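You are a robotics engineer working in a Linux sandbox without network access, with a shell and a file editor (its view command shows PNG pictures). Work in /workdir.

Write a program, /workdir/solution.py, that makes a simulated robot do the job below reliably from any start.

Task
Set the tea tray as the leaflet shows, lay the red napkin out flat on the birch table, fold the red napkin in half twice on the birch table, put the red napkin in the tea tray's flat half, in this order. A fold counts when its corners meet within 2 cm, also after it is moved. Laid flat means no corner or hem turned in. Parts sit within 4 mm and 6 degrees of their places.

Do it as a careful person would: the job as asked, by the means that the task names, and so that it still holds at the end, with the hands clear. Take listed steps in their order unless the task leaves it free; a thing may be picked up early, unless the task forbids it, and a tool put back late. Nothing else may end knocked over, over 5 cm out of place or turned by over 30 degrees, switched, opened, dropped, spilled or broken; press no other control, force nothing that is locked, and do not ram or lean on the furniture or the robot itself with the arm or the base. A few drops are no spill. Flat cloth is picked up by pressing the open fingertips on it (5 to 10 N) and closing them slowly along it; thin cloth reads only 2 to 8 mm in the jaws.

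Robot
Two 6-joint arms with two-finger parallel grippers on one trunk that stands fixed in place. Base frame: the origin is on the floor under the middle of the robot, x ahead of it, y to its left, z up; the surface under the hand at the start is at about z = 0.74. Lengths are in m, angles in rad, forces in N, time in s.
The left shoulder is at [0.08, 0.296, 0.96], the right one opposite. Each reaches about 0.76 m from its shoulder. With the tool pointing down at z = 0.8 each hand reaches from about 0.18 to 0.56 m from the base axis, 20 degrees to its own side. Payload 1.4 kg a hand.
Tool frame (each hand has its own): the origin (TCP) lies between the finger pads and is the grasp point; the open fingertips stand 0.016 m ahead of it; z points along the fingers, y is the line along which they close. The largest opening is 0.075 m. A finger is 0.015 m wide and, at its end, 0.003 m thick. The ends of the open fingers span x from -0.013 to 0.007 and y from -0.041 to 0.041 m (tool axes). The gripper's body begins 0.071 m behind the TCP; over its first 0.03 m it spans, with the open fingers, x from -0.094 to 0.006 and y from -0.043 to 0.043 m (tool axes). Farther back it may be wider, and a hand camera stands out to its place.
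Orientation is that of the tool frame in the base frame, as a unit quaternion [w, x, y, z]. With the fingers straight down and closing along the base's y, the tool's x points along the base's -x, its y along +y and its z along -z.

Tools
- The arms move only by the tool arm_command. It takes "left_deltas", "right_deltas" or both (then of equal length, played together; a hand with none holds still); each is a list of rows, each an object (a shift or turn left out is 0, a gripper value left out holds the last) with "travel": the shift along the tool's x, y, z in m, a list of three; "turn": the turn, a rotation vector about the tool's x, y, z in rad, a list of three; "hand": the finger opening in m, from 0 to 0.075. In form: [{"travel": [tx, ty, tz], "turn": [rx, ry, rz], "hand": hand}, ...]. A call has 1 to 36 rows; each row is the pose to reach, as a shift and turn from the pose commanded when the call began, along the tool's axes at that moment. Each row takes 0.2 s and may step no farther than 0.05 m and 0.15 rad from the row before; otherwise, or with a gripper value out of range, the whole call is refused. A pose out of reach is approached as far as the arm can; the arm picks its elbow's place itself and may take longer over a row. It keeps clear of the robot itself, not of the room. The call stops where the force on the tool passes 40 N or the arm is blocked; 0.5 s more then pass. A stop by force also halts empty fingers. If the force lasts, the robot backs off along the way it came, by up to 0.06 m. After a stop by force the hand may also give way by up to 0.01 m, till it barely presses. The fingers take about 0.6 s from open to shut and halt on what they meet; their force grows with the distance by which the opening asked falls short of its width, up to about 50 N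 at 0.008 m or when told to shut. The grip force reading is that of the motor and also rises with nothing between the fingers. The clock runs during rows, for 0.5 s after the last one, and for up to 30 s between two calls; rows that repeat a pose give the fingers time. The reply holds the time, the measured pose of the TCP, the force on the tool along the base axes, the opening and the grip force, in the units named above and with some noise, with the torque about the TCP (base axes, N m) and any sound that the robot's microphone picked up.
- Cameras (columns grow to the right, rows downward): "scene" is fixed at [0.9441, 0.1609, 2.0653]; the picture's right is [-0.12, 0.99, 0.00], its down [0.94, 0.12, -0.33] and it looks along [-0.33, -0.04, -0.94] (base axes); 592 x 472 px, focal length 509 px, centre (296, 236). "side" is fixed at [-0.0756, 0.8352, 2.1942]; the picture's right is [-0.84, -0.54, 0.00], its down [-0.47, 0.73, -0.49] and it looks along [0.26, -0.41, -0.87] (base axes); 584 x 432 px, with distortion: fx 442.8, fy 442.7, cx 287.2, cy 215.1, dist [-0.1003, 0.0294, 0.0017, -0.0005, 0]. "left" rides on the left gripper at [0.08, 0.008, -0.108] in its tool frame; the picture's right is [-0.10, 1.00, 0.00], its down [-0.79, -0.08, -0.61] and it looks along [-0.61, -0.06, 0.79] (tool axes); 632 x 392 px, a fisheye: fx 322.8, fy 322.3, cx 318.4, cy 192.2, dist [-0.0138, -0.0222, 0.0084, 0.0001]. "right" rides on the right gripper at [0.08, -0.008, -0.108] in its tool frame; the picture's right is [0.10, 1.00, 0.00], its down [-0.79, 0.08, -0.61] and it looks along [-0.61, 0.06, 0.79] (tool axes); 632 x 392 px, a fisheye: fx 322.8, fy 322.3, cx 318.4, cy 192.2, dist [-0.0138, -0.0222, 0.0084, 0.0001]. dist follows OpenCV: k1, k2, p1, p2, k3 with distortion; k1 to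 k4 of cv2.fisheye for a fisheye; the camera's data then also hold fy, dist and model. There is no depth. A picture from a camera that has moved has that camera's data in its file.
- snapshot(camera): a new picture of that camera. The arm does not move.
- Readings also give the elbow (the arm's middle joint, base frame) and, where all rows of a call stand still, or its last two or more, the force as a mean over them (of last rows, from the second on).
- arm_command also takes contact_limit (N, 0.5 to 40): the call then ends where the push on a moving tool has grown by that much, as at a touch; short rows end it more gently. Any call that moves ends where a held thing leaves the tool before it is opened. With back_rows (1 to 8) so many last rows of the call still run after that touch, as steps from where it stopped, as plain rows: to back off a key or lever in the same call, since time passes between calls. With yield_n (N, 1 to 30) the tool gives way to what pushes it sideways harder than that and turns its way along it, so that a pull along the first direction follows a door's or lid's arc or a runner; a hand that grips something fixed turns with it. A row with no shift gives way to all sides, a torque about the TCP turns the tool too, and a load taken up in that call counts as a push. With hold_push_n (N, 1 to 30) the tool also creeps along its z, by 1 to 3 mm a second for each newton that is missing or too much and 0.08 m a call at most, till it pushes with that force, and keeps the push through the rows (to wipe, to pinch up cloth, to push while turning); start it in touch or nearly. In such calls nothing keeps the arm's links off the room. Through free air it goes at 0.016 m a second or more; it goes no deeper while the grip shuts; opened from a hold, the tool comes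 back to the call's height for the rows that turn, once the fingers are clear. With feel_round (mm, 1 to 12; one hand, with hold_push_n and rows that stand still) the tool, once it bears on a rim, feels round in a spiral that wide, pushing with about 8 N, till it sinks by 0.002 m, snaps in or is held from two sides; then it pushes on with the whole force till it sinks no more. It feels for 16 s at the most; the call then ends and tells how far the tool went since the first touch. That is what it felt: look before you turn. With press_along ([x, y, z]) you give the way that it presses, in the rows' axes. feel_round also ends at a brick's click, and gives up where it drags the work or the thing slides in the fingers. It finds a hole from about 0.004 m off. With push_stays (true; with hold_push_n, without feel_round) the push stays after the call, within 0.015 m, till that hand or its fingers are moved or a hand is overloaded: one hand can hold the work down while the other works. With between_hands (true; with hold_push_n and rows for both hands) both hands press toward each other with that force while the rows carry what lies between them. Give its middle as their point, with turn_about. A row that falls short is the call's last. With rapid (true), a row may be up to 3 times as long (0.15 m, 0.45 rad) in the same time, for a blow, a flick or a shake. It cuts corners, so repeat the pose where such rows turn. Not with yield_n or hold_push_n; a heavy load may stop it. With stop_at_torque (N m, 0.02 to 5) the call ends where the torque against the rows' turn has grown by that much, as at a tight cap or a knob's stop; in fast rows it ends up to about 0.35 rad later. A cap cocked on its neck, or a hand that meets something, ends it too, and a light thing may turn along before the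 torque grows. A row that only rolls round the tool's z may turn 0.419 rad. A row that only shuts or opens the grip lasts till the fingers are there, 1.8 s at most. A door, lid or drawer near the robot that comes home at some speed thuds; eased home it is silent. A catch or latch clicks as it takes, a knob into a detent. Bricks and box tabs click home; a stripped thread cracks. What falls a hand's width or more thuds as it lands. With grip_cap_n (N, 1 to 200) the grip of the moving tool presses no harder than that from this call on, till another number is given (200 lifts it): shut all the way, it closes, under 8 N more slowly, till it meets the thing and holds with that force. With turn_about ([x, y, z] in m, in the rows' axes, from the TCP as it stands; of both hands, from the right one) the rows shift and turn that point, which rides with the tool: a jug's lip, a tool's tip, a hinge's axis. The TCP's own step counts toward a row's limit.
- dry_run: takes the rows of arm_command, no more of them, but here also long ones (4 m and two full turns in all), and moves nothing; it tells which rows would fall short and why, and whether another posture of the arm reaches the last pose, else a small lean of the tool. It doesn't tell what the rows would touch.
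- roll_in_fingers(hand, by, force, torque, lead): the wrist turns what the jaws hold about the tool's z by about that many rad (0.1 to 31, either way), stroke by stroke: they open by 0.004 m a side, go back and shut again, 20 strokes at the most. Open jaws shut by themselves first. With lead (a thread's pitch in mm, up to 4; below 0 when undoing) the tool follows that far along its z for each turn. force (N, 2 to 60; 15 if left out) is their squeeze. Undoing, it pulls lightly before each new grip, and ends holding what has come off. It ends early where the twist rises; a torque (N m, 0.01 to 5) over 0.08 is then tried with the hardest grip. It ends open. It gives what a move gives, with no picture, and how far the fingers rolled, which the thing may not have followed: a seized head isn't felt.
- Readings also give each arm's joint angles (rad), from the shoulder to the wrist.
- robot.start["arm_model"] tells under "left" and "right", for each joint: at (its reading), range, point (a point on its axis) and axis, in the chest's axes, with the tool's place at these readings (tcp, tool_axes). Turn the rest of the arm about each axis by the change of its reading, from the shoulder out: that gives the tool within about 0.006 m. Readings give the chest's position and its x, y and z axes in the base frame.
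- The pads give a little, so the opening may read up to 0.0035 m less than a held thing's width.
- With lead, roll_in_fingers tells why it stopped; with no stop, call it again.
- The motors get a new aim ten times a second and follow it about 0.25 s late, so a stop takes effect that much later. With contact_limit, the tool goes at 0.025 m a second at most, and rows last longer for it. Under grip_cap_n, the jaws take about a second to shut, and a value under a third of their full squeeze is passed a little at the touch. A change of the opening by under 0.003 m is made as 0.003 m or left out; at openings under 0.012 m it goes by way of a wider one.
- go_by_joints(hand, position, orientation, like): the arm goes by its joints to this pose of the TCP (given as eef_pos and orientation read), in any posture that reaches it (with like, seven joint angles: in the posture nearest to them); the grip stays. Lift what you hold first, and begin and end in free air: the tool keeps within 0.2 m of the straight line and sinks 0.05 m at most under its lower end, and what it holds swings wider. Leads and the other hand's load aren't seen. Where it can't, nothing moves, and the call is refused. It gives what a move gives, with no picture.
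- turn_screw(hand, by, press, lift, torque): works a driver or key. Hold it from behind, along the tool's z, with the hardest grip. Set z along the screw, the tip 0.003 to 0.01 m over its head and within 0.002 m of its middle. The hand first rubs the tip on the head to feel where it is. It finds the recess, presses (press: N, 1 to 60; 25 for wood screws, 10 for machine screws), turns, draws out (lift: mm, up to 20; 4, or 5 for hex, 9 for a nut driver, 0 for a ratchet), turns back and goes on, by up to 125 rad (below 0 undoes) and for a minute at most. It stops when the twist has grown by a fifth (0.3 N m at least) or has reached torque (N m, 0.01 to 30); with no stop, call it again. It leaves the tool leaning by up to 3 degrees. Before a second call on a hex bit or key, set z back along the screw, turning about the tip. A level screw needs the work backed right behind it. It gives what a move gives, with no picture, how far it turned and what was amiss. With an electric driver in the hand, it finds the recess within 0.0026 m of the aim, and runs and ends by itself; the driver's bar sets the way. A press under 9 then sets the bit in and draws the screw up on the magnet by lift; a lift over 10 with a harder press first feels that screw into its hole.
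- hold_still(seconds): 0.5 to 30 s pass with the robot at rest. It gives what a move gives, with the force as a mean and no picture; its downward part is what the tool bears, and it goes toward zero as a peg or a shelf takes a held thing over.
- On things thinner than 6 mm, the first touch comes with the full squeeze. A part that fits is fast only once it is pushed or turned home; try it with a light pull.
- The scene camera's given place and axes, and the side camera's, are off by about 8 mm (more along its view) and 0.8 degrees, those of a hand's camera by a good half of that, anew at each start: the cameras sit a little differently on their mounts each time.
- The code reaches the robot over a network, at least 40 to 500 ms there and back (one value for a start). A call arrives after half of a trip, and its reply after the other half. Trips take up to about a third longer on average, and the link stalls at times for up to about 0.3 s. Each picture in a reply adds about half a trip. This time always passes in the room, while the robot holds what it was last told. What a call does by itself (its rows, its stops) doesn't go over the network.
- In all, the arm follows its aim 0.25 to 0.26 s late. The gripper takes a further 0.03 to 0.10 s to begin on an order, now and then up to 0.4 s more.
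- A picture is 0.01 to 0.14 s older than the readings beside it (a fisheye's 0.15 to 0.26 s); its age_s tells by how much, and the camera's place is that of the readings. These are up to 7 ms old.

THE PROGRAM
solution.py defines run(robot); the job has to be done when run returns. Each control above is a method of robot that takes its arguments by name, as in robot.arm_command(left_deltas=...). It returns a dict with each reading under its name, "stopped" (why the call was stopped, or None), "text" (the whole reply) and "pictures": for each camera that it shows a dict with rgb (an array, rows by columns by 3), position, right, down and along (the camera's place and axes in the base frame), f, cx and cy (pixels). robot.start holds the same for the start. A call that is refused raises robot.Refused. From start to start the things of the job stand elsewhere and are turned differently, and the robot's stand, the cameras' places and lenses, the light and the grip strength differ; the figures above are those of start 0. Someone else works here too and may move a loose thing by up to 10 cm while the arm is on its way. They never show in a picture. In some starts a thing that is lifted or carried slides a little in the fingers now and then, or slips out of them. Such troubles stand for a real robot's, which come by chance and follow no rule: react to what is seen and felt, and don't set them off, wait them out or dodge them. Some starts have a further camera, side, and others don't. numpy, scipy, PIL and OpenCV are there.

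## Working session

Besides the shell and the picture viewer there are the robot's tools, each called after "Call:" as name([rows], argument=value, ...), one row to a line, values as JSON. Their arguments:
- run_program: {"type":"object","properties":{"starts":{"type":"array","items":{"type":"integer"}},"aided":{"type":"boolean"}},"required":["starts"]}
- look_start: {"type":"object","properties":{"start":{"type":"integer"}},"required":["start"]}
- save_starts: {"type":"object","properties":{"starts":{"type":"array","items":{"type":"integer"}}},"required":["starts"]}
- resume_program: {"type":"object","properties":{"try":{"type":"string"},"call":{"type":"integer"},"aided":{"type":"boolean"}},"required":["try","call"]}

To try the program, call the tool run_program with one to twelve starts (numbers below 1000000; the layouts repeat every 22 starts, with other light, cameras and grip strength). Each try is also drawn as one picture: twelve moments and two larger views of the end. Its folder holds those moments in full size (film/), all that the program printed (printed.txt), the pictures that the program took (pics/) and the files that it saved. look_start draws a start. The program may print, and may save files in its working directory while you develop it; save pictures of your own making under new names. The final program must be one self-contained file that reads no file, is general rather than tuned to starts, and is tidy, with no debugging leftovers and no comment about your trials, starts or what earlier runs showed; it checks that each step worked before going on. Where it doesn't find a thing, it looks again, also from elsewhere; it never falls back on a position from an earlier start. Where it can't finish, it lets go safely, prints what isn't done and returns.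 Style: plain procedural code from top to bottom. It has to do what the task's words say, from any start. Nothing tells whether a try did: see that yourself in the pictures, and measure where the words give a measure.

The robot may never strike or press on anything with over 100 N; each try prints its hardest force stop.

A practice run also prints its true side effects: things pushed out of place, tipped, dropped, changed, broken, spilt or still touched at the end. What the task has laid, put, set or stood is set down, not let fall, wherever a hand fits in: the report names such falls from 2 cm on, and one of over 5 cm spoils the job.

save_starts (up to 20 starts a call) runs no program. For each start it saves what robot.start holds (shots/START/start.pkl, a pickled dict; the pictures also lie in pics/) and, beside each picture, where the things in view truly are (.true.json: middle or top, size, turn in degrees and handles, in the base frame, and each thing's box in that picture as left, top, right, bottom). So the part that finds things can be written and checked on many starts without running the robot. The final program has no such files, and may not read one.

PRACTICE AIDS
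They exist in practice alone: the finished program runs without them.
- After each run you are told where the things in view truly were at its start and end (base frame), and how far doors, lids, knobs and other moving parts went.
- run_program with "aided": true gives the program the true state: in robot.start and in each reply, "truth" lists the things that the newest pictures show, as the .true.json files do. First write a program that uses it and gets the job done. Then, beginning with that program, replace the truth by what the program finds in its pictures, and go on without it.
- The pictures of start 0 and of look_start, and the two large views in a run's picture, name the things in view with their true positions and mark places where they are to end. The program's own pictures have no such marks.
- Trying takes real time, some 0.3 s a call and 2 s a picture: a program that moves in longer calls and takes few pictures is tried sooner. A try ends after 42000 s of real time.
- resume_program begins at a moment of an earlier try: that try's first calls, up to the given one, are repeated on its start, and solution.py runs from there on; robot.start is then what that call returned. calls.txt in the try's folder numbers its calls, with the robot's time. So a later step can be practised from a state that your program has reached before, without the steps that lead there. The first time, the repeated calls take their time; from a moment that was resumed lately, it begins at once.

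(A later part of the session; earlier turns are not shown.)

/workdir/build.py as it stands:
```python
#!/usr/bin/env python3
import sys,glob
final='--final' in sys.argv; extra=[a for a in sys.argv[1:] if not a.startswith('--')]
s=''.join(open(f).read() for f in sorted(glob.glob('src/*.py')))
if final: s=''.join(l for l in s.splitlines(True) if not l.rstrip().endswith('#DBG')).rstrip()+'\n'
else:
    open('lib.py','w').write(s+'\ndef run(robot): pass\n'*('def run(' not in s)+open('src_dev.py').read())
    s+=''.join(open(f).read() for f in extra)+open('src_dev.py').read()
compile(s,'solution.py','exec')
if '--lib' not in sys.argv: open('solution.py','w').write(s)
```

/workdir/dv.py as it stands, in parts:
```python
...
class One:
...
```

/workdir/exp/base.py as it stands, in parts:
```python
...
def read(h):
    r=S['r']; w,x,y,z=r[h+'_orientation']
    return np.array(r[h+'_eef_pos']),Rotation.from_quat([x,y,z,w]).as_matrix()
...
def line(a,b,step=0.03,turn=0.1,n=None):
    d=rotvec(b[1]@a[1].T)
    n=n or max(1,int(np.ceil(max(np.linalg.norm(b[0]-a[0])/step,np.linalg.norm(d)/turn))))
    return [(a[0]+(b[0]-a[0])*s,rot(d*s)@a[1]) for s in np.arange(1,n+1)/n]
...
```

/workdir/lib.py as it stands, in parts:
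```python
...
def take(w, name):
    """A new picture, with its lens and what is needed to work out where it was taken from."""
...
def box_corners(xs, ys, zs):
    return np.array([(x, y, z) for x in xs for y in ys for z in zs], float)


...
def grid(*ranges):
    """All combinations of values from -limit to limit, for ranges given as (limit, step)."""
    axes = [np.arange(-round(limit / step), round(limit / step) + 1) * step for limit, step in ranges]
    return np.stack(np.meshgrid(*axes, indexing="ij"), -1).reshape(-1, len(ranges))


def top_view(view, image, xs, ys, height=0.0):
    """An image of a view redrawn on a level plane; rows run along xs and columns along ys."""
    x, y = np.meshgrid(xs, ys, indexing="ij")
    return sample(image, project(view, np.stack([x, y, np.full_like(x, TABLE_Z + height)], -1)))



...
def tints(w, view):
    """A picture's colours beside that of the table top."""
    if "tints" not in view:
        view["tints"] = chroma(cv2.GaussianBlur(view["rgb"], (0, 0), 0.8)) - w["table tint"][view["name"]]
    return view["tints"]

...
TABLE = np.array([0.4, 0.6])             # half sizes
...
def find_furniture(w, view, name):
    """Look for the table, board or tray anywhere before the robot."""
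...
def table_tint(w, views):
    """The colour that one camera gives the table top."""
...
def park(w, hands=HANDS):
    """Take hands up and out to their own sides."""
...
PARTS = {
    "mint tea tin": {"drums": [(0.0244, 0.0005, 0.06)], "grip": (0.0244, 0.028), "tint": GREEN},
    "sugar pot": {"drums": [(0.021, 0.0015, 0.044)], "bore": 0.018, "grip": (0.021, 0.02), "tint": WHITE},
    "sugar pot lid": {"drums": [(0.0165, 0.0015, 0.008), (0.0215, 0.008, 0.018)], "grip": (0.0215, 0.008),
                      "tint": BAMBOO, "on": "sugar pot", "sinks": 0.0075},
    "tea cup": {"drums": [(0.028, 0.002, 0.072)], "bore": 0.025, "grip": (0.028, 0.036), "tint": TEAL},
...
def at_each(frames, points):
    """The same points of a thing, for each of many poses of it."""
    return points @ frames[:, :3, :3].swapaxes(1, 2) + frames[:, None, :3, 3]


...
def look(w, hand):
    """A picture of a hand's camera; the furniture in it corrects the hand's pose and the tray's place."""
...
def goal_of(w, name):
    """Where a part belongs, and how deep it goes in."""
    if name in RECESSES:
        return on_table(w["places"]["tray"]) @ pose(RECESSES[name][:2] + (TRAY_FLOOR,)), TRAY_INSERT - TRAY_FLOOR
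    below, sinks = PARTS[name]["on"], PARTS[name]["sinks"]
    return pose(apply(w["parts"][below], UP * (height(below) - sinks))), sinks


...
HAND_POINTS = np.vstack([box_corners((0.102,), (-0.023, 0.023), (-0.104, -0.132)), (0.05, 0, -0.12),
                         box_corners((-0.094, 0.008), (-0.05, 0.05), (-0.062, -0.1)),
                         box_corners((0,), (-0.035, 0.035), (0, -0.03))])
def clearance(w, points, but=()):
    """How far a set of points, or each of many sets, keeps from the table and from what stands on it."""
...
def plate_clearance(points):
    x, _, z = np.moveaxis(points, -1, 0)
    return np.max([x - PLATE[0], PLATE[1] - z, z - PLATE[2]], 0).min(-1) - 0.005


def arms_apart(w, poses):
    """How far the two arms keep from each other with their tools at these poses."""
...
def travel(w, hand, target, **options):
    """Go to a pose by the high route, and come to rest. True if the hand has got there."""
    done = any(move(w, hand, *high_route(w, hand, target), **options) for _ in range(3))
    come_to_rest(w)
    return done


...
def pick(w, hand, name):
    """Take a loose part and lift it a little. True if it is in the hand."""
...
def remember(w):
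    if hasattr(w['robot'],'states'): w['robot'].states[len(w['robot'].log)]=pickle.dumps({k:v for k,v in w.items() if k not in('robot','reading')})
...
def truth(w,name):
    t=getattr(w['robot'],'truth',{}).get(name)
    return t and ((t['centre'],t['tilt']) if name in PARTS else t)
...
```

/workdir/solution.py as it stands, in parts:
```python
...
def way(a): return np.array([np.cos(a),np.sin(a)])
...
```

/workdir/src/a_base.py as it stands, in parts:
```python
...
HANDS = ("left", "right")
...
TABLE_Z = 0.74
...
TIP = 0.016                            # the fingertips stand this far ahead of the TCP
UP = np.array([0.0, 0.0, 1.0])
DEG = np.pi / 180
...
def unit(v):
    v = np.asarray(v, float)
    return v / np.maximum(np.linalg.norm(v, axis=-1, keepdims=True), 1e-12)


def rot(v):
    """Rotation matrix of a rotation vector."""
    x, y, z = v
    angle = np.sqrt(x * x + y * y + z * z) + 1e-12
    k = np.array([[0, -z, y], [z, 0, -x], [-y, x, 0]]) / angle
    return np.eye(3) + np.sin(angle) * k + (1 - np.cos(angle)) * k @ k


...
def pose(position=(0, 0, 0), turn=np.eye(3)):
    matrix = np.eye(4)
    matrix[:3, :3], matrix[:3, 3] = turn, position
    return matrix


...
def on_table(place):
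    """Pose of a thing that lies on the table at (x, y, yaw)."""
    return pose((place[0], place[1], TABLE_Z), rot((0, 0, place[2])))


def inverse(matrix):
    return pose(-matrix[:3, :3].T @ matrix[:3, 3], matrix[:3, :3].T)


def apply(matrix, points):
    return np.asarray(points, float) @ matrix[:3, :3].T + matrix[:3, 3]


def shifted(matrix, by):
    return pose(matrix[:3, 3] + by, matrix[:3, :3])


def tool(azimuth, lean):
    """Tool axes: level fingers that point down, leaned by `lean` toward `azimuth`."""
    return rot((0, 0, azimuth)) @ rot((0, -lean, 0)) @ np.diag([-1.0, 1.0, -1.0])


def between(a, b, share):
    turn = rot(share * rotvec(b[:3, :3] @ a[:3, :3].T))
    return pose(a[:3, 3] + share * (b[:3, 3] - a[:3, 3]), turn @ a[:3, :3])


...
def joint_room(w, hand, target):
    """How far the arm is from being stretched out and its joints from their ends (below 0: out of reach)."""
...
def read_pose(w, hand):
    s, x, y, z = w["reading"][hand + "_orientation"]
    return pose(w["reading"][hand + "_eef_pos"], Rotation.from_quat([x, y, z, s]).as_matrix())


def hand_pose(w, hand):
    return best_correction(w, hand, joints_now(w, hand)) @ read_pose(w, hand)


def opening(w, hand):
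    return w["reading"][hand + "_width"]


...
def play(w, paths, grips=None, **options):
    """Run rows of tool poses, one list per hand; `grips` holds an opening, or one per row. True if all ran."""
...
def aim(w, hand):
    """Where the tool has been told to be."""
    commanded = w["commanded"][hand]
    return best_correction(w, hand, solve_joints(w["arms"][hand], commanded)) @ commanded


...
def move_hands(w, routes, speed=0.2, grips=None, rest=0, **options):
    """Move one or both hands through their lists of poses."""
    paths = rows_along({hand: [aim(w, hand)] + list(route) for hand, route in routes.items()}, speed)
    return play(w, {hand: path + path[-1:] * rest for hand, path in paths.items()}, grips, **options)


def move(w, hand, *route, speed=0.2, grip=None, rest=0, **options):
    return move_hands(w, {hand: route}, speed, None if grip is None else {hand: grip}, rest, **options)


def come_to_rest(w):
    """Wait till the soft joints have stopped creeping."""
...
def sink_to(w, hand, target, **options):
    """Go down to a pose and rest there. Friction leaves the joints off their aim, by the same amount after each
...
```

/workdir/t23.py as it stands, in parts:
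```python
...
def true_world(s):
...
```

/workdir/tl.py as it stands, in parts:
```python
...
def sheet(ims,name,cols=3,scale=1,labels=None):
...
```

View /workdir/v/a.png

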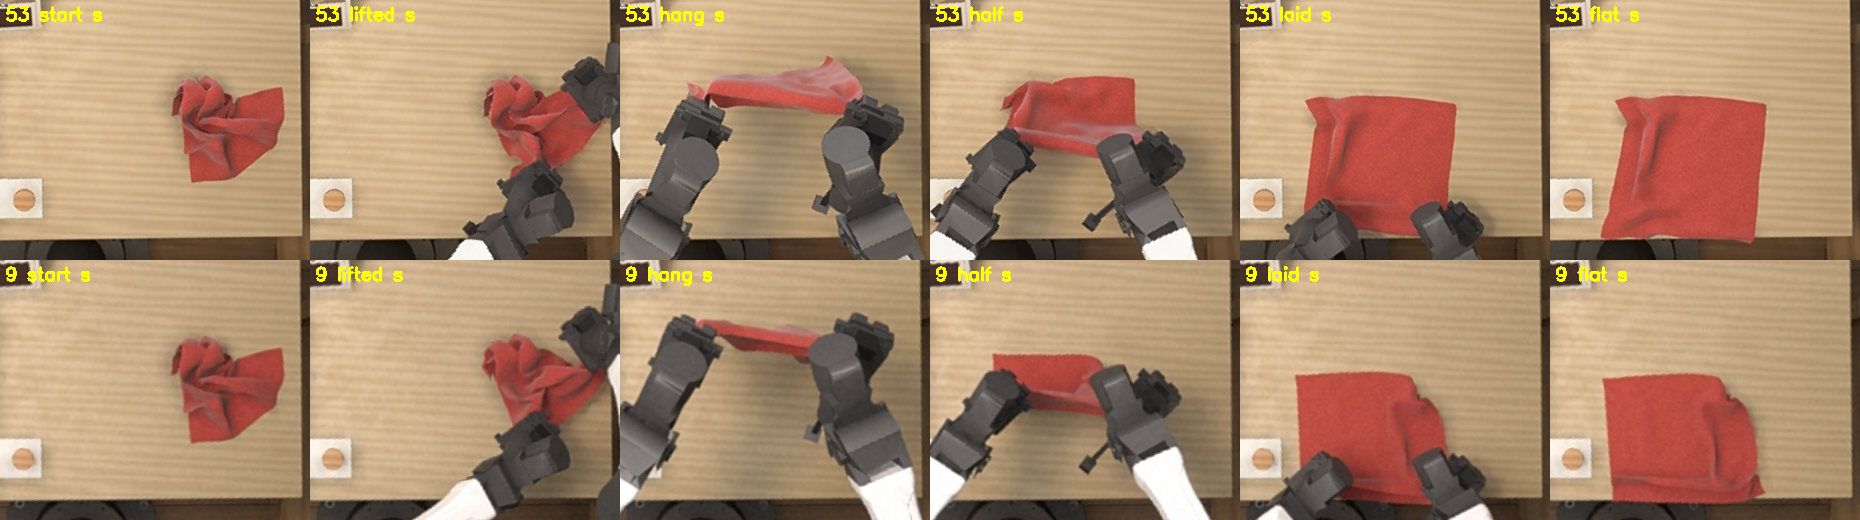

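View /workdir/start0/pics/000_scene.png

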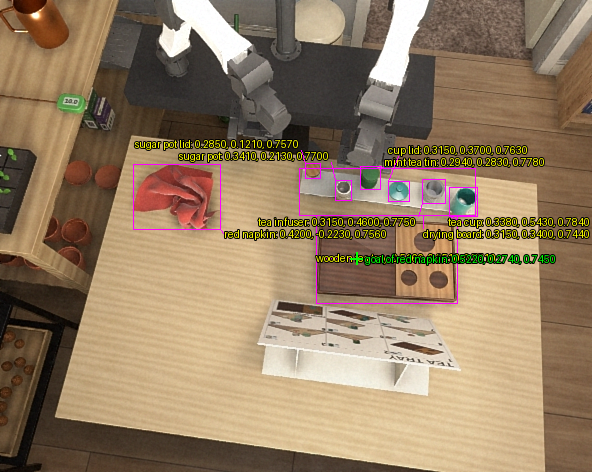

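```bash
cd /workdir && cat t26.py t23.py && python3 t26.py | tail -30
```

```text
from dv import *
ims=[];L=[]
for run in ('014_start6','014_start9','014_start10','014_start12','014_start17','012_start7'):
    log=load(run); w=world(run,'cal'); T=alltruth(log); V=views(w,log[:36],('scene','right'))
    c=np.array(T['red napkin']['centre'])
    xs=c[0]+np.linspace(.22,-.22,440); ys=c[1]+np.linspace(.22,-.22,440)
    best=max(V,key=lambda v:top_view(v,v['free'],xs[100:-100],ys[100:-100]).mean()+.001*(v['name']=='right')*v['pose'][2,3])
    im=np.clip(top_view(best,best['rgb'],xs,ys,.005),0,255).astype(np.uint8).copy()
    for k,p in enumerate(T['red napkin']['own_corners']):
        q=(int((ys[0]-p[1])*1000),int((xs[0]-p[0])*1000)); cv2.circle(im,q,4,(0,255,0),1); cv2.putText(im,f'{k}:{(p[2]-.74)*1000:.0f}',q,0,.45,(0,0,255),1)
    ims.append(im); L.append(run[4:]+best['name'])
sheet(ims,'a',3,1.2,L)
from dv import *
import sys
def true_world(s):
    st=pickle.load(open(f'shots/{s}/start.pkl','rb'))
    class R: start=st; log=[]
    w=make_world(R); T={}
    for f in sorted(glob.glob(f'shots/{s}/pics/*.true.json')):
        d=json.load(open(f))
        for t in (d if isinstance(d,list) else d['things']): T.setdefault(t['name'],t)
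    tb=np.array(T['birch table']['top'][:2])
    w['places']={'table':np.r_[tb,0],'board':np.r_[tb+(-.315,.17),0],'tray':np.r_[T['wooden tea tray']['centre'][:2],(T['wooden tea tray']['yaw']+90+90)%180*DEG-np.pi/2]}
    for n in PARTS:
        if n in T:
            c=np.array(T[n]['centre']); F=resting_poses(w,n,c[:2]+grid((.02,.001),(.02,.001)))
            e=np.linalg.norm(at_each(F,np.array([UP*height(n)/2]))[:,0]-c,axis=1)+.001*np.abs(np.arccos(F[:,2,2])/DEG-T[n]['tilt'])
            w['parts'][n]=F[e.argmin()]
    return w,T
if __name__=='__main__':
  for s in map(int,sys.argv[1:]):
    w,T=true_world(s); out=[]
    for n in PARTS:
        if n in w['parts']:
            r,o=quiet(plan_move,w,'left',n); m=' '.join(o.split('[')[1].split(']')[0].split())
            out.append(f"{m:>10}/{r[0]/DEG:2.0f}/{r[1]/DEG:4.0f}/t{T[n]['tilt']:<2}")
        else: out.append(' '*17)
        w['parts'][n]=goal_of(w,n)[0]; w['set'].append(n)
    print(f'{s:2}',np.round(w['places']['table'][:2],2),round(w['places']['tray'][2]/DEG),*out)
```

```bash
cd /workdir && cat > t28.py <<'E'
from t23 import *
def stated_view(w,s,name):
    st=w['robot'].start; w['robot']=One(st); v=take(w,name); w['robot'].start=st; return v
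if __name__=='__main__':
  ims=[];L=[]
  for s in range(22):
    w,T=true_world(s); v=stated_view(w,s,'scene'); tb=w['places']['table']
    xs=tb[0]+np.arange(-.02,-.44,-.0015); ys=tb[1]+np.arange(-.2,-.65,-.0015)
    im=np.clip(top_view(v,v['rgb'],xs,ys,.005),0,255).astype(np.uint8).copy()
    n=T.get('red napkin')
    if n:
      for k,p in enumerate(n['own_corners']):
        q=(int((ys[0]-p[1])/.0015),int((xs[0]-p[0])/.0015)); cv2.circle(im,q,4,(0,255,0),1); cv2.putText(im,f'{k}:{(p[2]-.74)*1000:.0f}',q,0,.45,(0,0,255),1)
    ims.append(im); L.append(f'{s} {tb[0]:.2f} {tb[1]:.2f}')
  sheet(ims,'a',6,1,L)
E
python3 t28.py
```

```text
(no output)
```

View /workdir/v/a.png

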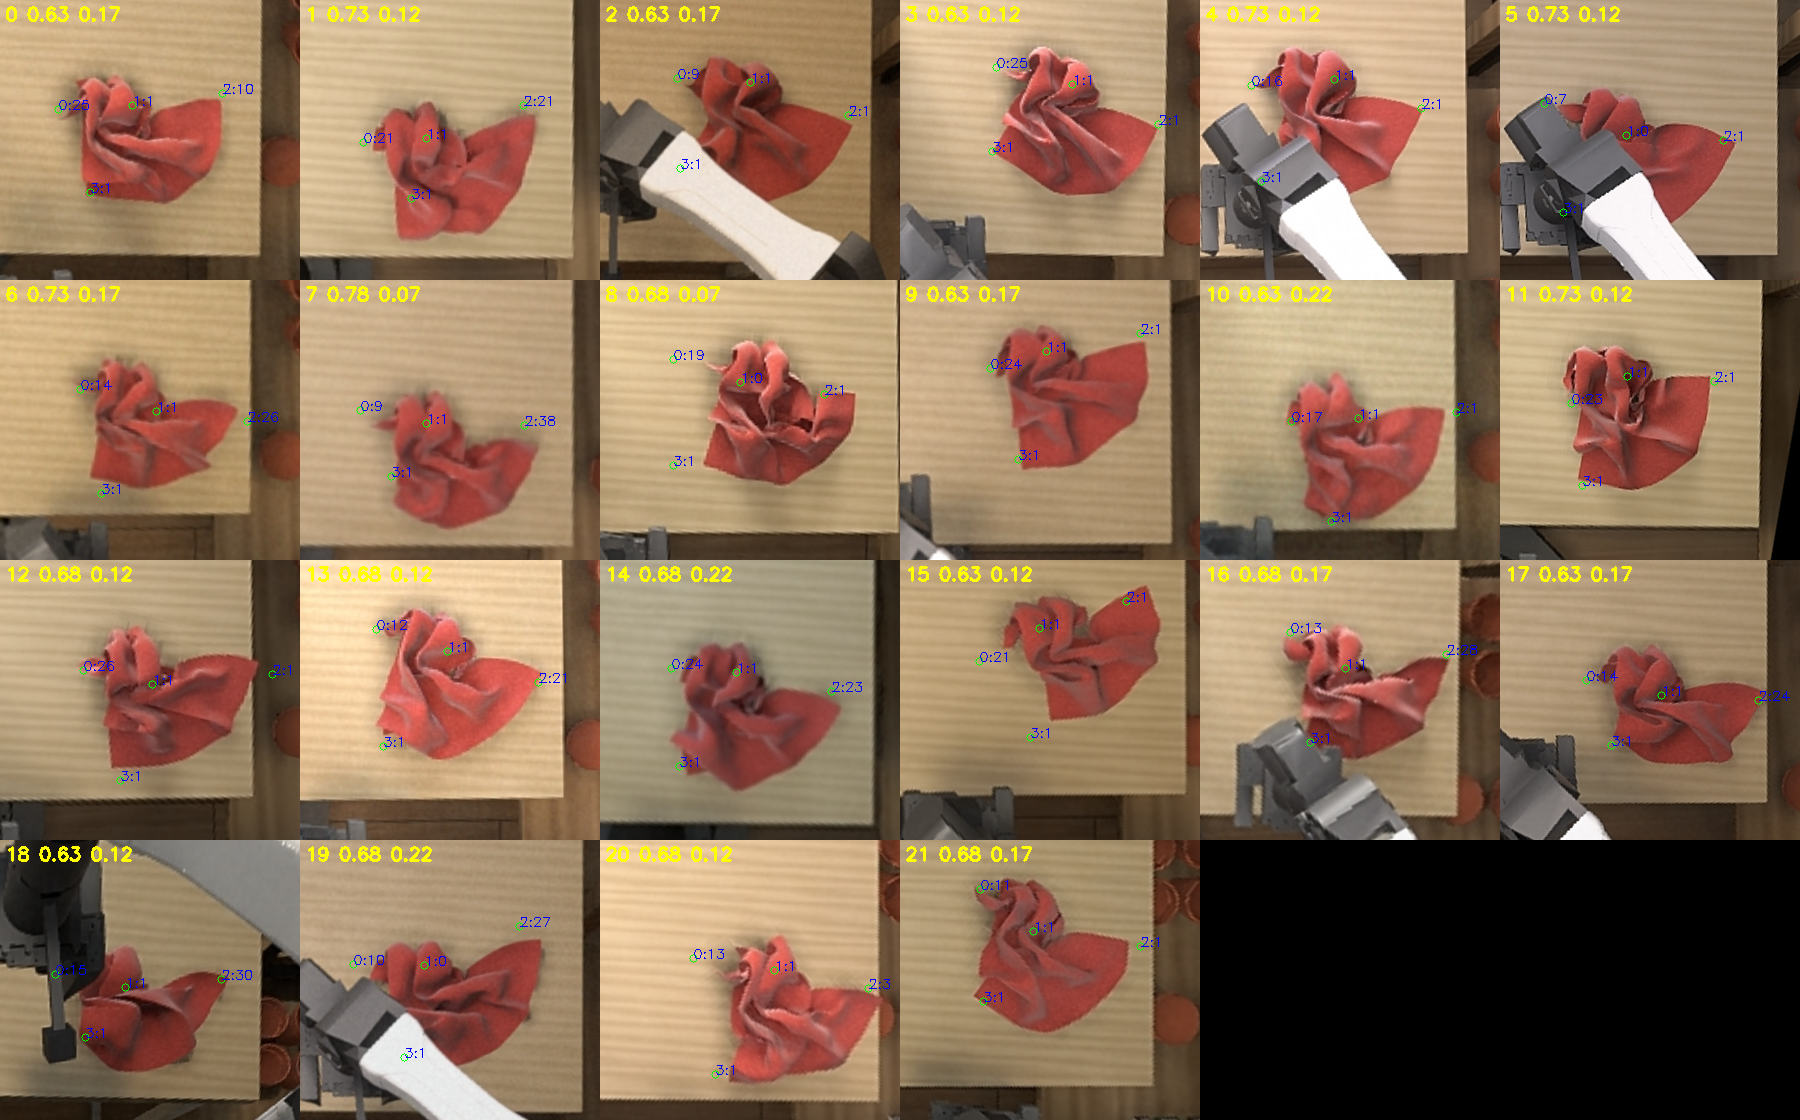

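```bash
cd /workdir && cp src/e_cloth.py old_e_cloth.py && cat > src/e_cloth.py <<'E'


# ---------------------------------------------------------------- seeing the napkin

CELL = 0.002                               # of the map on which the napkin is drawn, and between points of its outline
SIDE = 0.3                                 # of the napkin


def map_axes(w):
    table = w["places"]["table"]
    return table[0] + np.arange(-0.48, 0.3, CELL), table[1] + np.arange(-0.68, 0.4, CELL)


def red_map(w, view, level=0.002):
    """A map of the table from a picture: 1 where it shows the napkin, -1 where something else, 0 where nothing."""
    tint = top_view(view, tints(w, view), *map_axes(w), level)
    shows = top_view(view, view["free"], *map_axes(w), level) > 0.99
    return shows * np.where((tint[..., 0] > 0.27) & (tint[..., 1] > -0.08), 1, -1).astype(np.float32)


def smoothed(ring_of_points, reach):
    weights = np.hanning(2 * reach + 3)[1:-1]
    return sum(np.roll(ring_of_points, by - reach, 0) * weight for by, weight in enumerate(weights / weights.sum()))


def napkin_outline(w, red):
    """Evenly spaced points round the largest red patch of a map, anticlockwise."""
    patches = cv2.morphologyEx(np.uint8(red > 0), cv2.MORPH_OPEN, np.ones((2, 2), np.uint8), anchor=(0, 0))
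    patches = np.roll(patches, (1, 1), (0, 1))
    cells = max(cv2.findContours(patches, cv2.RETR_EXTERNAL, cv2.CHAIN_APPROX_NONE)[0], key=cv2.contourArea)[:, 0]
    xs, ys = map_axes(w)
    points = smoothed(np.c_[xs[cells[:, 1]], ys[cells[:, 0]]], 2)
    along = np.r_[0, np.cumsum(np.linalg.norm(np.diff(points, axis=0), axis=1))]
    return np.transpose([np.interp(np.arange(0, along[-1], CELL), along, values) for values in points.T])


def cross(a, b):
    return a[..., 0] * b[..., 1] - a[..., 1] * b[..., 0]


def bearing(v):
    return np.arctan2(v[..., 1], v[..., 0])


def toward(angle):
    return np.stack([np.cos(angle), np.sin(angle)], -1)


def wrapped(angle, period=2 * np.pi):
    return (angle + period / 2) % period - period / 2


def area_of(outline):
    return cross(outline, np.roll(outline, -1, 0)).sum() / 2


def corner_marks(outline):
    """How much each point of an outline looks like a corner of the napkin (0 to 1), and the way inward from it."""
    marks = 1
    for reach, angle, leeway in ((7, 100, 30), (14, 95, 28), (24, 92, 30)):
        ahead, behind = (unit(np.roll(outline, by, 0) - outline) for by in (-reach, reach))
        inside = (bearing(behind) - bearing(ahead)) % (2 * np.pi)
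        marks = marks / (1 + ((inside / DEG - angle) / leeway) ** 2)
    return marks, bearing(ahead) + inside / 2


def likely_corners(outline):
    """The indices of an outline's most corner-like points."""
    marks = corner_marks(outline)[0]
    return np.flatnonzero((marks >= np.max([np.roll(marks, by) for by in range(-12, 13)], 0)) & (marks > 0.02))


def likely_hems(outline):
    """Pairs of likely corners with a whole hem between them, anticlockwise, as (mark, first, second); the best first."""
    marks, hems = corner_marks(outline)[0], []
    for first in likely_corners(outline):
        for second in likely_corners(outline):
            hem = np.roll(outline, -first, 0)[:(second - first) % len(outline) + 1]
            length, span = len(hem) * CELL, np.linalg.norm(hem[-1] - hem[0])
            if 0.55 * SIDE < length < 1.15 * SIDE:
                dent = max(0, cross(unit(hem[-1] - hem[0]), hem - hem[0]).max())
                doubt = ((length - 0.97 * SIDE) / 0.08) ** 2 + ((length - span) / 0.1) ** 2 + (dent / 0.03) ** 2
                hems.append((np.sqrt(marks[first] * marks[second]) / (1 + doubt), first, second))
    return sorted(hems, reverse=True)
E
./build.py --lib && cat > t29.py <<'E'
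from t28 import *
ims=[];L=[]
for s in map(int,sys.argv[1:]):
    w,T=true_world(s); v=stated_view(w,s,'scene'); tb0=w['places']['table'].copy()
    w['places']['table'],sh=find_furniture(w,v,'table'); w['table tint']={'scene':table_tint(w,[v])}
    G=on_table(w['places']['table'])@inverse(on_table(tb0)); tb=w['places']['table']
    R=red_map(w,v); o=napkin_outline(w,R); m,inw=corner_marks(o)
    xs=tb[0]+np.arange(-.05,-.42,-.0015); ys=tb[1]+np.arange(-.24,-.63,-.0015)
    im=np.clip(top_view(v,v['rgb'],xs,ys,.002),0,255).astype(np.uint8).copy()
    P=lambda p:(int((ys[0]-p[1])/.0015),int((xs[0]-p[0])/.0015))
    for p in o[::2]: cv2.circle(im,P(p),0,(0,0,0),1)
    if 'red napkin' in T:
      for k,p in enumerate(apply(G,T['red napkin']['own_corners'])): cv2.circle(im,P(p),4,(0,255,0),1)
    for i in likely_corners(o):
        if m[i]>.1: cv2.putText(im,f'{m[i]*100:.0f}',P(o[i]),0,.4,(0,0,255),1)
    H=likely_hems(o)
    if H: cv2.line(im,P(o[H[0][1]]),P(o[H[0][2]]),(255,255,255),1)
    ims.append(im); L.append(f'{s} {area_of(o):.3f} '+' '.join(f'{h[0]:.2f}' for h in H[:2]))
sheet(ims,'a',6,1.1,L)
E
python3 t29.py 0 1 3 6 7 8 9 10 11 12 13 14 15 16 17 20 21 29
```

```text
(no output)
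```

View /workdir/v/a.png

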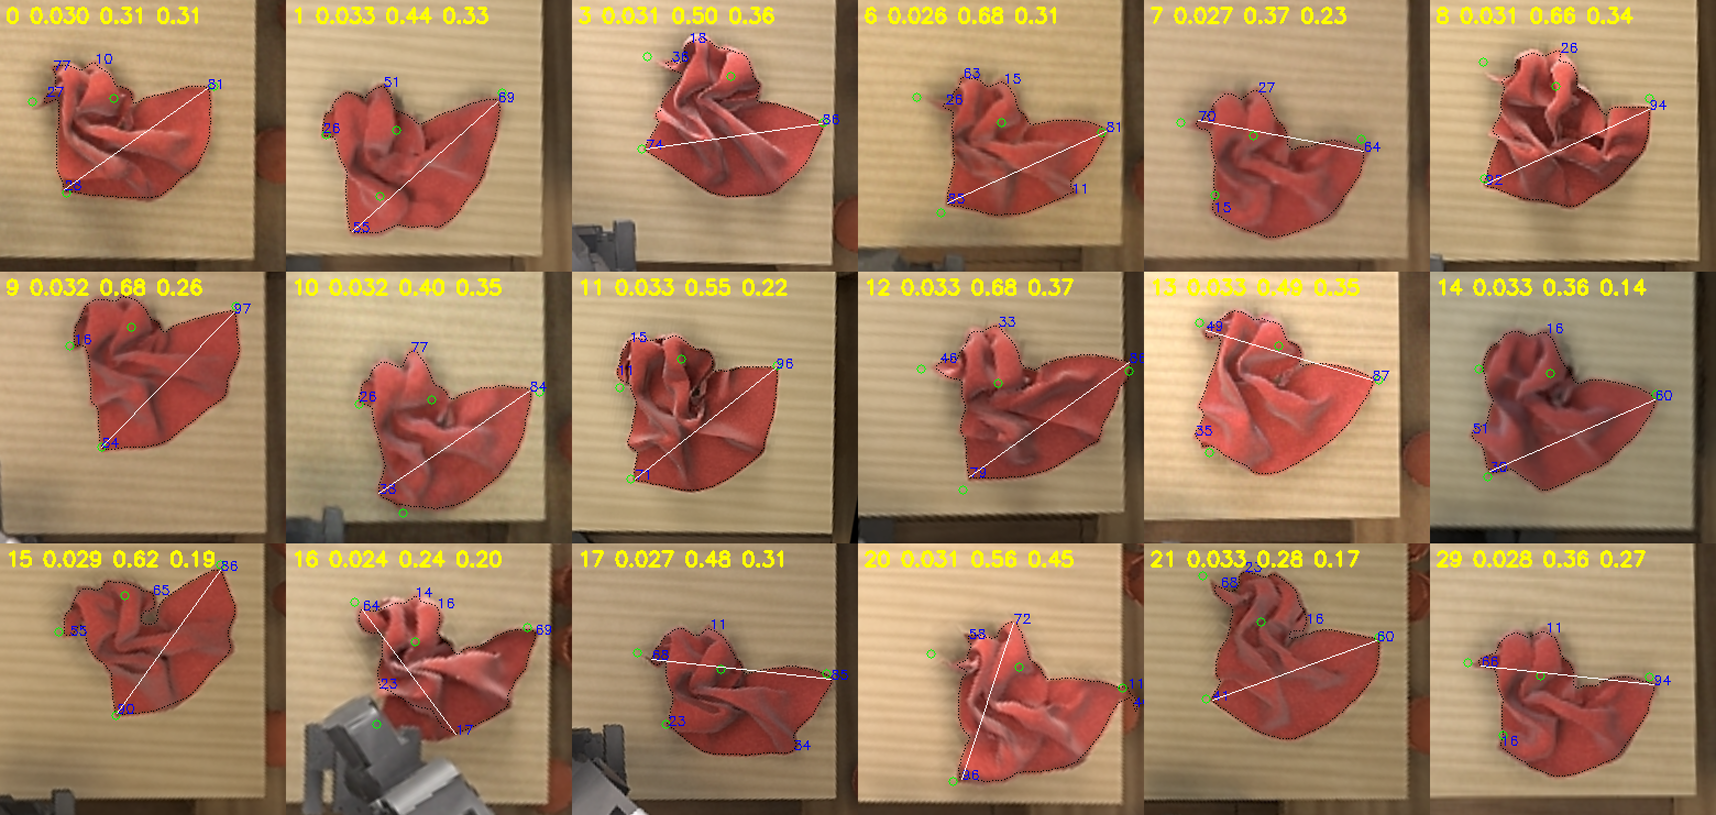

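```bash
cd /workdir && python3 - <<'E'
s=open('src/e_cloth.py').read()
a=s.index("                dent = max(0,"); b=s.index("                hems.append(")
s=s[:a]+"""                notches = np.maximum(-wrapped(np.diff(bearing(np.diff(hem[::8], axis=0)))), 0).sum()
                doubt = ((length - 0.97 * SIDE) / 0.08) ** 2 + ((length - span) / 0.1) ** 2 + (notches / 0.7) ** 2
"""+s[b:]
open('src/e_cloth.py','w').write(s)
E
./build.py --lib; python3 t29.py 0 1 3 6 7 8 9 10 11 12 13 14 15 16 17 20 21 29 >/dev/null; python3 - <<'E'
import cv2
im=cv2.imread('/workdir/v/a.png'); cv2.imwrite('/workdir/v/a.png',cv2.resize(im,None,fx=.7,fy=.7,interpolation=cv2.INTER_AREA))
E
```

```text
(no output)
```

View /workdir/v/a.png

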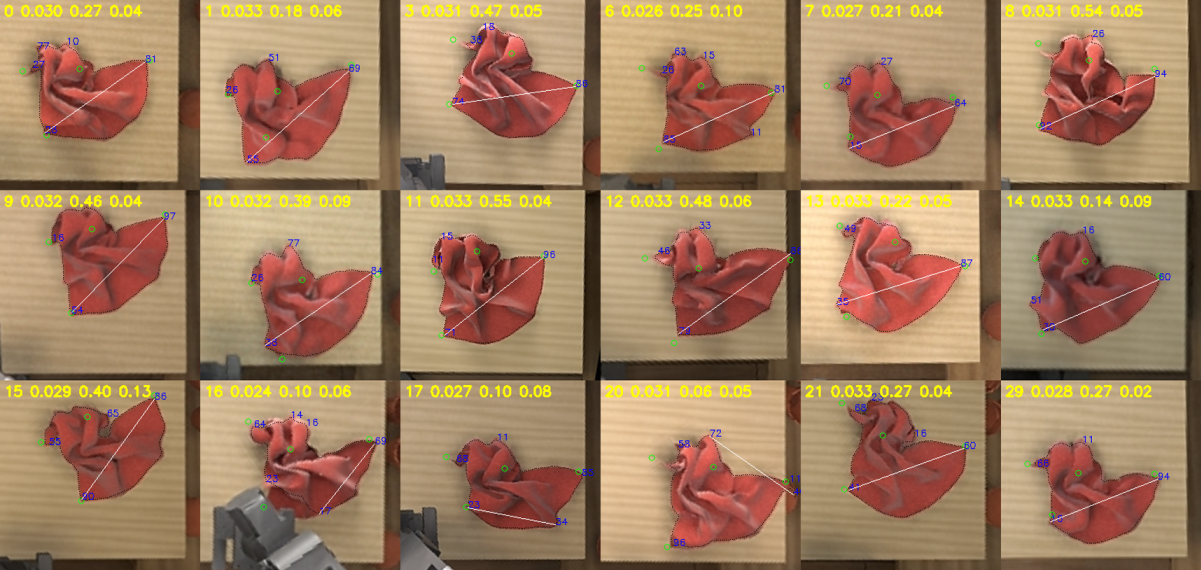

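```bash
cd /workdir && cat > src/f_hands.py <<'E'


# ---------------------------------------------------------------- planning moves with cloth

PINCH = 0.055                              # the opening from which a pleat is taken up


def fingertips(spot, azimuth, lean, level=0.0):
    """The tool's pose when its fingertips are `level` over a spot of the table."""
    axes = tool(azimuth, lean)
    return pose((spot[0], spot[1], TABLE_Z + level) - axes @ (np.clip(0.04 * lean, -0.006, 0.007), 0, TIP), axes)


AZIMUTHS = np.arange(36) * 10 * DEG
LEANS = np.array([-20, -10, 0, 10, 20, 30, 40, 48]) * DEG
BODY_POINTS = np.vstack([HAND_POINTS[HAND_POINTS[:, 2] < -0.02], box_corners((-0.08, -0.005), (-0.035, 0.035), (-0.2,))])


def pose_marks(w, hand, frames):
    """Marks for tool poses: 1 where the arm is well within its range and clear of things, below 0 where it isn't."""
    points = at_each(frames, BODY_POINTS)
    x, y, z = np.moveaxis(apply(inverse(on_table(w["places"]["table"])), points), -1, 0)
    leaflet, bench = np.max([-x, -0.18 - y, z - 0.28], 0).min(-1), np.maximum(y + TABLE[1] + 0.08, z - 0.2).min(-1)
    gaps = np.min([clearance(w, points), plate_clearance(points), leaflet, bench], 0)
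    return np.minimum(np.minimum(joint_room(w, hand, frames) / 0.12, gaps / 0.012), 1)


def tool_choices(w, hand, spot, level=0.0, azimuths=AZIMUTHS):
    """For each azimuth: the best pose with the fingertips on a spot, and its mark."""
    turns = Rotation.from_rotvec(azimuths[:, None] * UP).as_matrix()
    frames = np.tile([fingertips((0, 0), 0, lean, level) for lean in LEANS], (len(turns), 1, 1, 1))
    frames[:, :, :3] = turns[:, None] @ frames[:, :, :3]
    frames[:, :, :2, 3] += spot
    marks = pose_marks(w, hand, frames.reshape(-1, 4, 4)).reshape(len(turns), -1) - 0.3 * LEANS ** 2
    return frames[np.arange(len(turns)), marks.argmax(1)], marks.max(1)


def reaching(w, hand, target):
    """A pose in the air, with the fingers pointed farther outward if the arm needs that."""
    tip = apply(target, UP * TIP)
    axis = unit(np.cross(tip - w["arms"][hand]["base"], UP))
    poses = np.array([pose(tip, rot(axis * pitch)) @ pose(-tip) @ target for pitch in np.arange(0, 80, 5) * DEG])
    return poses[pose_marks(w, hand, poses).argmax()]


def route_of(w, hand, start, end, trail, steps):
    """Poses from one pose to another. A step is the share of the way, a shift along `trail` and a rise."""
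    return [reaching(w, hand, shifted(between(start, end, share), np.r_[ahead * trail, up])) for share, ahead, up in steps]


def route_mark(w, routes):
    """A mark for moving one or both hands through their lists of poses."""
    mark = min(pose_marks(w, hand, np.array(route)).min() for hand, route in routes.items())
    for poses in zip(*routes.values()):
        both = {hand: aim(w, hand) for hand in HANDS} | dict(zip(routes, poses))
        mark = min(mark, (arms_apart(w, both) - 0.05) / 0.04)
    return mark


def plan_carry(w, spots, closings, choices, steps, strictness=(0.3, 0.3)):
    """The best way to take cloth at `spots` (one per hand) and bring it to one of `choices`.

    A choice is (worth, the hands' spots at the end, the cloth's turn, the direction in which it trails).
    `strictness` weighs keeping to the closing directions, and not twisting the cloth. Returns a mark and the routes.
    """
    starts, plans = {hand: tool_choices(w, hand, spot) for hand, spot in spots.items()}, []
    for worth, ends, turn, trail in choices:
        options = []
        for hand, (first, taking) in starts.items():
            last, laying = tool_choices(w, hand, ends[hand])
            faults = (strictness[0] * wrapped(AZIMUTHS[:, None] + np.pi / 2 - closings[hand], np.pi) ** 2
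                      + strictness[1] * wrapped(AZIMUTHS - AZIMUTHS[:, None] - turn) ** 2)
            marks = np.minimum(taking[:, None], laying) - faults
            best = np.argsort(-marks.max(1))
            best = [index for rank, index in enumerate(best) if np.all(abs(wrapped(AZIMUTHS[best[:rank]] - AZIMUTHS[index])) > 0.4)
                    or rank % 3 == 0][:4]
            options.append([(marks[i].max(), faults[i, marks[i].argmax()], first[i], last[marks[i].argmax()]) for i in best])
        for picks in product(*options):
            plans.append((worth + min(pick[0] for pick in picks), worth - sum(pick[1] for pick in picks) / 2, picks, trail))
    best = (-np.inf, None)
    for hope, worth, picks, trail in sorted(plans, key=lambda plan: -plan[0])[:150]:
        if hope <= best[0]:
            break
        routes = {hand: [pick[2]] + route_of(w, hand, pick[2], pick[3], trail, steps) for hand, pick in zip(spots, picks)}
        mark = route_mark(w, routes)
        if mark > 0 and min(hope, worth + mark) > best[0]:
            best = (min(hope, worth + mark), routes)
    return best


# ---------------------------------------------------------------- handling cloth

def settle(w, hands=HANDS):
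    come_to_rest(w)
    w["commanded"].update({hand: read_pose(w, hand) for hand in hands})


def press(w, hand, widths, force, slide=(0, 0)):
    """Press the fingertips on the table, and keep them so while they go through these openings and slide."""
    here = aim(w, hand)
    shares = np.r_[np.zeros(7), np.linspace(0, 1, len(widths))]
    return play(w, {hand: [shifted(here, np.r_[slide, 0] * share) for share in shares]},
                {hand: np.r_[[widths[0]] * 7, widths]}, hold_push_n=force, press_along=(-here[2, :3]).tolist(), grip_cap_n=200)


def has_cloth(w, hand):
    return 0.0009 < opening(w, hand) < 0.02


def cloth_shift(w, hand, red, spot):
    """How far the cloth round a spot lies from where a map has it, as a hand sees it; also how well that fits."""
    xs, ys = map_axes(w)
    row, column = int((spot[0] - xs[0]) / CELL), int((spot[1] - ys[0]) / CELL)
    seen = np.pad(red_map(w, look(w, hand)), 100)[row + 60:row + 141, column + 60:column + 141]
    known = np.pad(red, 100)[row + 35:row + 166, column + 35:column + 166]
    fits = cv2.matchTemplate(known, seen, cv2.TM_CCORR) / max(1, np.abs(seen).sum())
    shifts = -grid((25 * CELL, CELL), (25 * CELL, CELL))
    best = np.argmax(fits.ravel() - np.linalg.norm(shifts, axis=1))
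    return shifts[best], fits.ravel()[best]


def touch_down(w, hand, target, red, width):
    """Bring the fingertips just over the cloth at a pose, corrected by a look. True if the cloth is as on the map."""
    if not travel(w, hand, shifted(target, 0.06 * UP), grip=width):
        return False
    shift, fits = cloth_shift(w, hand, red, apply(target, UP * TIP))
    print("  cloth shift", hand, np.round(shift * 1000), round(fits, 2))  #DBG
    target = shifted(target, np.r_[shift, 0])
    return (fits > 0.7 and sink_to(w, hand, shifted(target, 0.025 * UP))
            and move(w, hand, shifted(target, 0.006 * UP), speed=0.04))


def pinch(w, hand, target, red, force=7, width=PINCH):
    """Take up a pleat of cloth. True if there is some between the fingers."""
    if not (touch_down(w, hand, target, red, width) and press(w, hand, np.linspace(width, 0, 7), force)):
        return False
    print("  pinch", hand, opening(w, hand), np.round((hand_pose(w, hand) - target)[:3, 3] * 1000, 1))  #DBG
    return has_cloth(w, hand)


def draw_up(w, hands, by=0.06):
    move_hands(w, {hand: [reaching(w, hand, shifted(aim(w, hand), by * UP))] for hand in hands}, speed=0.1)
    settle(w, hands)
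E
sed -i 's/^import cv2$/from itertools import product\n\nimport cv2/' src/a_base.py
cat >> src/e_cloth.py <<'E'


def see_napkin(w):
    """The map of the napkin and its outline, seen with the hands out of the way."""
    park(w)
    red = red_map(w, take(w, w["fixed"][0]))
    return red, napkin_outline(w, red)
E
cat > exp/cx.py <<'E'

def tcorners(w):
    T=w['robot'].truth; tb=T['birch table']['top']
    G=on_table(w['places']['table'])@inverse(on_table(np.r_[tb[:2],0]))
    return apply(G,T['red napkin']['own_corners'])
def shot(w,tag,cams=('scene',)):
    remember(w)
    for c in cams: take(w,c)
    t=w['robot'].truth['red napkin']; c=np.array(t['own_corners'])
    print('SHOT',len(w['robot'].log)-len(cams),tag,'t',round(w['robot'].t),'open',t['lies_open'],'top',round((t['top_z']-.74)*1000),'sides',np.round(np.linalg.norm(c-np.roll(c,-1,0),axis=1)*1000),'diag',np.round(np.linalg.norm(c[:2]-c[2:],axis=1)*1000),'z',np.round((c[:,2]-.74)*1000),'w',opening(w,'left'),opening(w,'right'))
def span(w): return np.linalg.norm(apply(hand_pose(w,'left'),UP*TIP)-apply(hand_pose(w,'right'),UP*TIP))
def describe(routes):
    return {h[0]:[tuple(int(x) for x in np.round([(bearing(r[i][:2,1])-np.pi/2)/DEG,np.arccos(-r[i][2,2])/DEG])) for i in (0,-1)] for h,r in routes.items()}
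LAY=[(.1,0,.05),(.4,.1,.17),(.7,.2,.26),(1,.3,.29),(1,.225,.21),(1,.15,.135),(1,.075,.065),(1,0,.008)]
def lay_choices(w,hem_dir,inset,taut):
    out=[]
    for du,dv,yaw in grid((.02,.02),(.02,.02),(20*DEG,10*DEG)):
        F=on_table(w['places']['table'])@pose((-.4+.18+du,-.27+dv,0),rot((0,0,yaw)))
        c=apply(F,box_corners((-.15,.15),(-.15,.15),(0,))); l=apply(inverse(on_table(w['places']['table'])),c)
        free=min(l[:,0].min()+.4,-.085-l[:,1].max())
        if free<0.005: continue
        e={h:apply(F,(-.15+inset[0],s*(.15-inset[1]+taut),0))[:2] for h,s in (('left',1),('right',-1))}
        out.append((-.3*abs(yaw)-2*max(0,.02-free),e,wrapped(bearing(F[:2,1])-np.pi-hem_dir),F[:2,0]))
    return out
E
cat > t30.py <<'E'
from t28 import *
import time
exec(open('exp/cx.py').read())
for s in map(int,sys.argv[1:]):
    w,T=true_world(s); w['parts']={}
    for n in PARTS: w['parts'][n]=goal_of(w,n)[0]
    for h,sd in (('left',1),('right',-1)): w['commanded'][h]=pose((0.22, sd * 0.46, 1.0), tool(sd * 45 * DEG, 0))
    if 'red napkin' not in T: continue
    c=np.array(T['red napkin']['own_corners'])[:,:2]; t=time.time()
    sp={'left':c[3]+.03*toward(-45*DEG),'right':c[2]+.03*toward(130*DEG)}
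    m,R=plan_carry(w,sp,{'left':-45*DEG,'right':130*DEG},lay_choices(w,bearing(c[2]-c[3]),(.04,.04),.01),LAY,(.1,.1))
    print(s,w['places']['table'][:2],round(m,2),R and describe(R),R and np.round(R['left'][-1][:2,3]-w['places']['table'][:2]+(.4,0),2),round(time.time()-t,1), [round(tool_choices(w,h,sp[h])[1].max(),2) for h in HANDS])
E
./build.py --lib; python3 t30.py $(seq 0 21)
```

```text
0 [0.63 0.17] 0.88 {'l': [(60, 20), (20, 0)], 'r': [(40, 0), (0, 0)]} [ 0.07 -0.17] 1.1 [np.float64(0.92), np.float64(1.0)]
1 [0.73 0.12] 0.18 {'l': [(-60, 48), (-100, 0)], 'r': [(40, 0), (0, 0)]} [ 0.07 -0.17] 0.2 [np.float64(0.35), np.float64(1.0)]
2 [0.63 0.17] 0.83 {'l': [(-80, 30), (-100, 0)], 'r': [(20, 0), (0, 0)]} [ 0.07 -0.17] 1.4 [np.float64(0.92), np.float64(1.0)]
3 [0.63 0.12] 0.71 {'l': [(-70, 40), (-80, 0)], 'r': [(20, 0), (10, 0)]} [ 0.07 -0.17] 0.2 [np.float64(0.85), np.float64(1.0)]
4 [0.73 0.12] 0.72 {'l': [(-70, 40), (-90, 10)], 'r': [(10, 10), (-10, 0)]} [ 0.07 -0.17] 0.2 [np.float64(0.85), np.float64(1.0)]
5 [0.73 0.12] 0.79 {'l': [(-90, 40), (-110, 10)], 'r': [(40, 0), (20, 0)]} [ 0.09 -0.17] 0.4 [np.float64(0.85), np.float64(1.0)]
6 [0.73 0.17] 0.79 {'l': [(-90, 40), (-120, 0)], 'r': [(20, 0), (-10, 0)]} [ 0.07 -0.17] 0.6 [np.float64(0.85), np.float64(1.0)]
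7 [0.78 0.07] -inf None None 4.1 [np.float64(-2.67), np.float64(1.0)]
8 [0.68 0.07] 0.5 {'l': [(-80, 48), (-110, 10)], 'r': [(40, 0), (10, 0)]} [ 0.07 -0.17] 0.2 [np.float64(0.6), np.float64(1.0)]
9 [0.63 0.17] 0.76 {'l': [(-100, 40), (-140, 0)], 'r': [(40, 0), (0, 0)]} [ 0.07 -0.19] 1.2 [np.float64(0.85), np.float64(1.0)]
10 [0.63 0.22] 0.99 {'l': [(50, 10), (10, 0)], 'r': [(40, 0), (0, 0)]} [ 0.07 -0.17] 0.2 [np.float64(0.99), np.float64(1.0)]
11 [0.73 0.12] 0.73 {'l': [(-70, 40), (-110, 0)], 'r': [(40, 0), (0, 0)]} [ 0.07 -0.17] 0.2 [np.float64(0.85), np.float64(1.0)]
12 [0.68 0.12] 0.54 {'l': [(-90, 48), (-120, 0)], 'r': [(30, 0), (0, 0)]} [ 0.07 -0.17] 0.2 [np.float64(0.6), np.float64(1.0)]
13 [0.68 0.12] 0.76 {'l': [(-80, 40), (-100, 0)], 'r': [(20, 0), (0, 0)]} [ 0.07 -0.17] 0.2 [np.float64(0.85), np.float64(1.0)]
14 [0.68 0.22] 1.0 {'l': [(50, 0), (20, 0)], 'r': [(40, 0), (10, 0)]} [ 0.07 -0.17] 0.2 [np.float64(1.0), np.float64(1.0)]
15 [0.63 0.12] 0.5 {'l': [(-80, 48), (-130, 0)], 'r': [(40, 0), (-10, 0)]} [ 0.07 -0.17] 0.2 [np.float64(0.6), np.float64(1.0)]
16 [0.68 0.17] 0.76 {'l': [(-80, 40), (-110, 0)], 'r': [(40, 0), (10, 0)]} [ 0.07 -0.17] 0.2 [np.float64(0.85), np.float64(1.0)]
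17 [0.63 0.17] 0.83 {'l': [(-110, 40), (-130, 0)], 'r': [(10, 0), (-10, 0)]} [ 0.07 -0.17] 0.2 [np.float64(0.92), np.float64(1.0)]
18 [0.63 0.12] 0.79 {'l': [(-90, 40), (-110, 0)], 'r': [(20, 0), (0, 0)]} [ 0.07 -0.17] 2.2 [np.float64(0.92), np.float64(1.0)]
19 [0.68 0.22] 0.98 {'l': [(60, 10), (10, 0)], 'r': [(40, 0), (-10, 0)]} [ 0.07 -0.17] 0.2 [np.float64(0.99), np.float64(1.0)]
20 [0.68 0.12] 0.76 {'l': [(-80, 40), (-110, 0)], 'r': [(40, 0), (10, 0)]} [ 0.07 -0.17] 0.2 [np.float64(0.85), np.float64(1.0)]
21 [0.68 0.17] 0.79 {'l': [(-90, 40), (-110, 0)], 'r': [(20, 0), (0, 0)]} [ 0.07 -0.17] 0.2 [np.float64(0.85), np.float64(1.0)]
```

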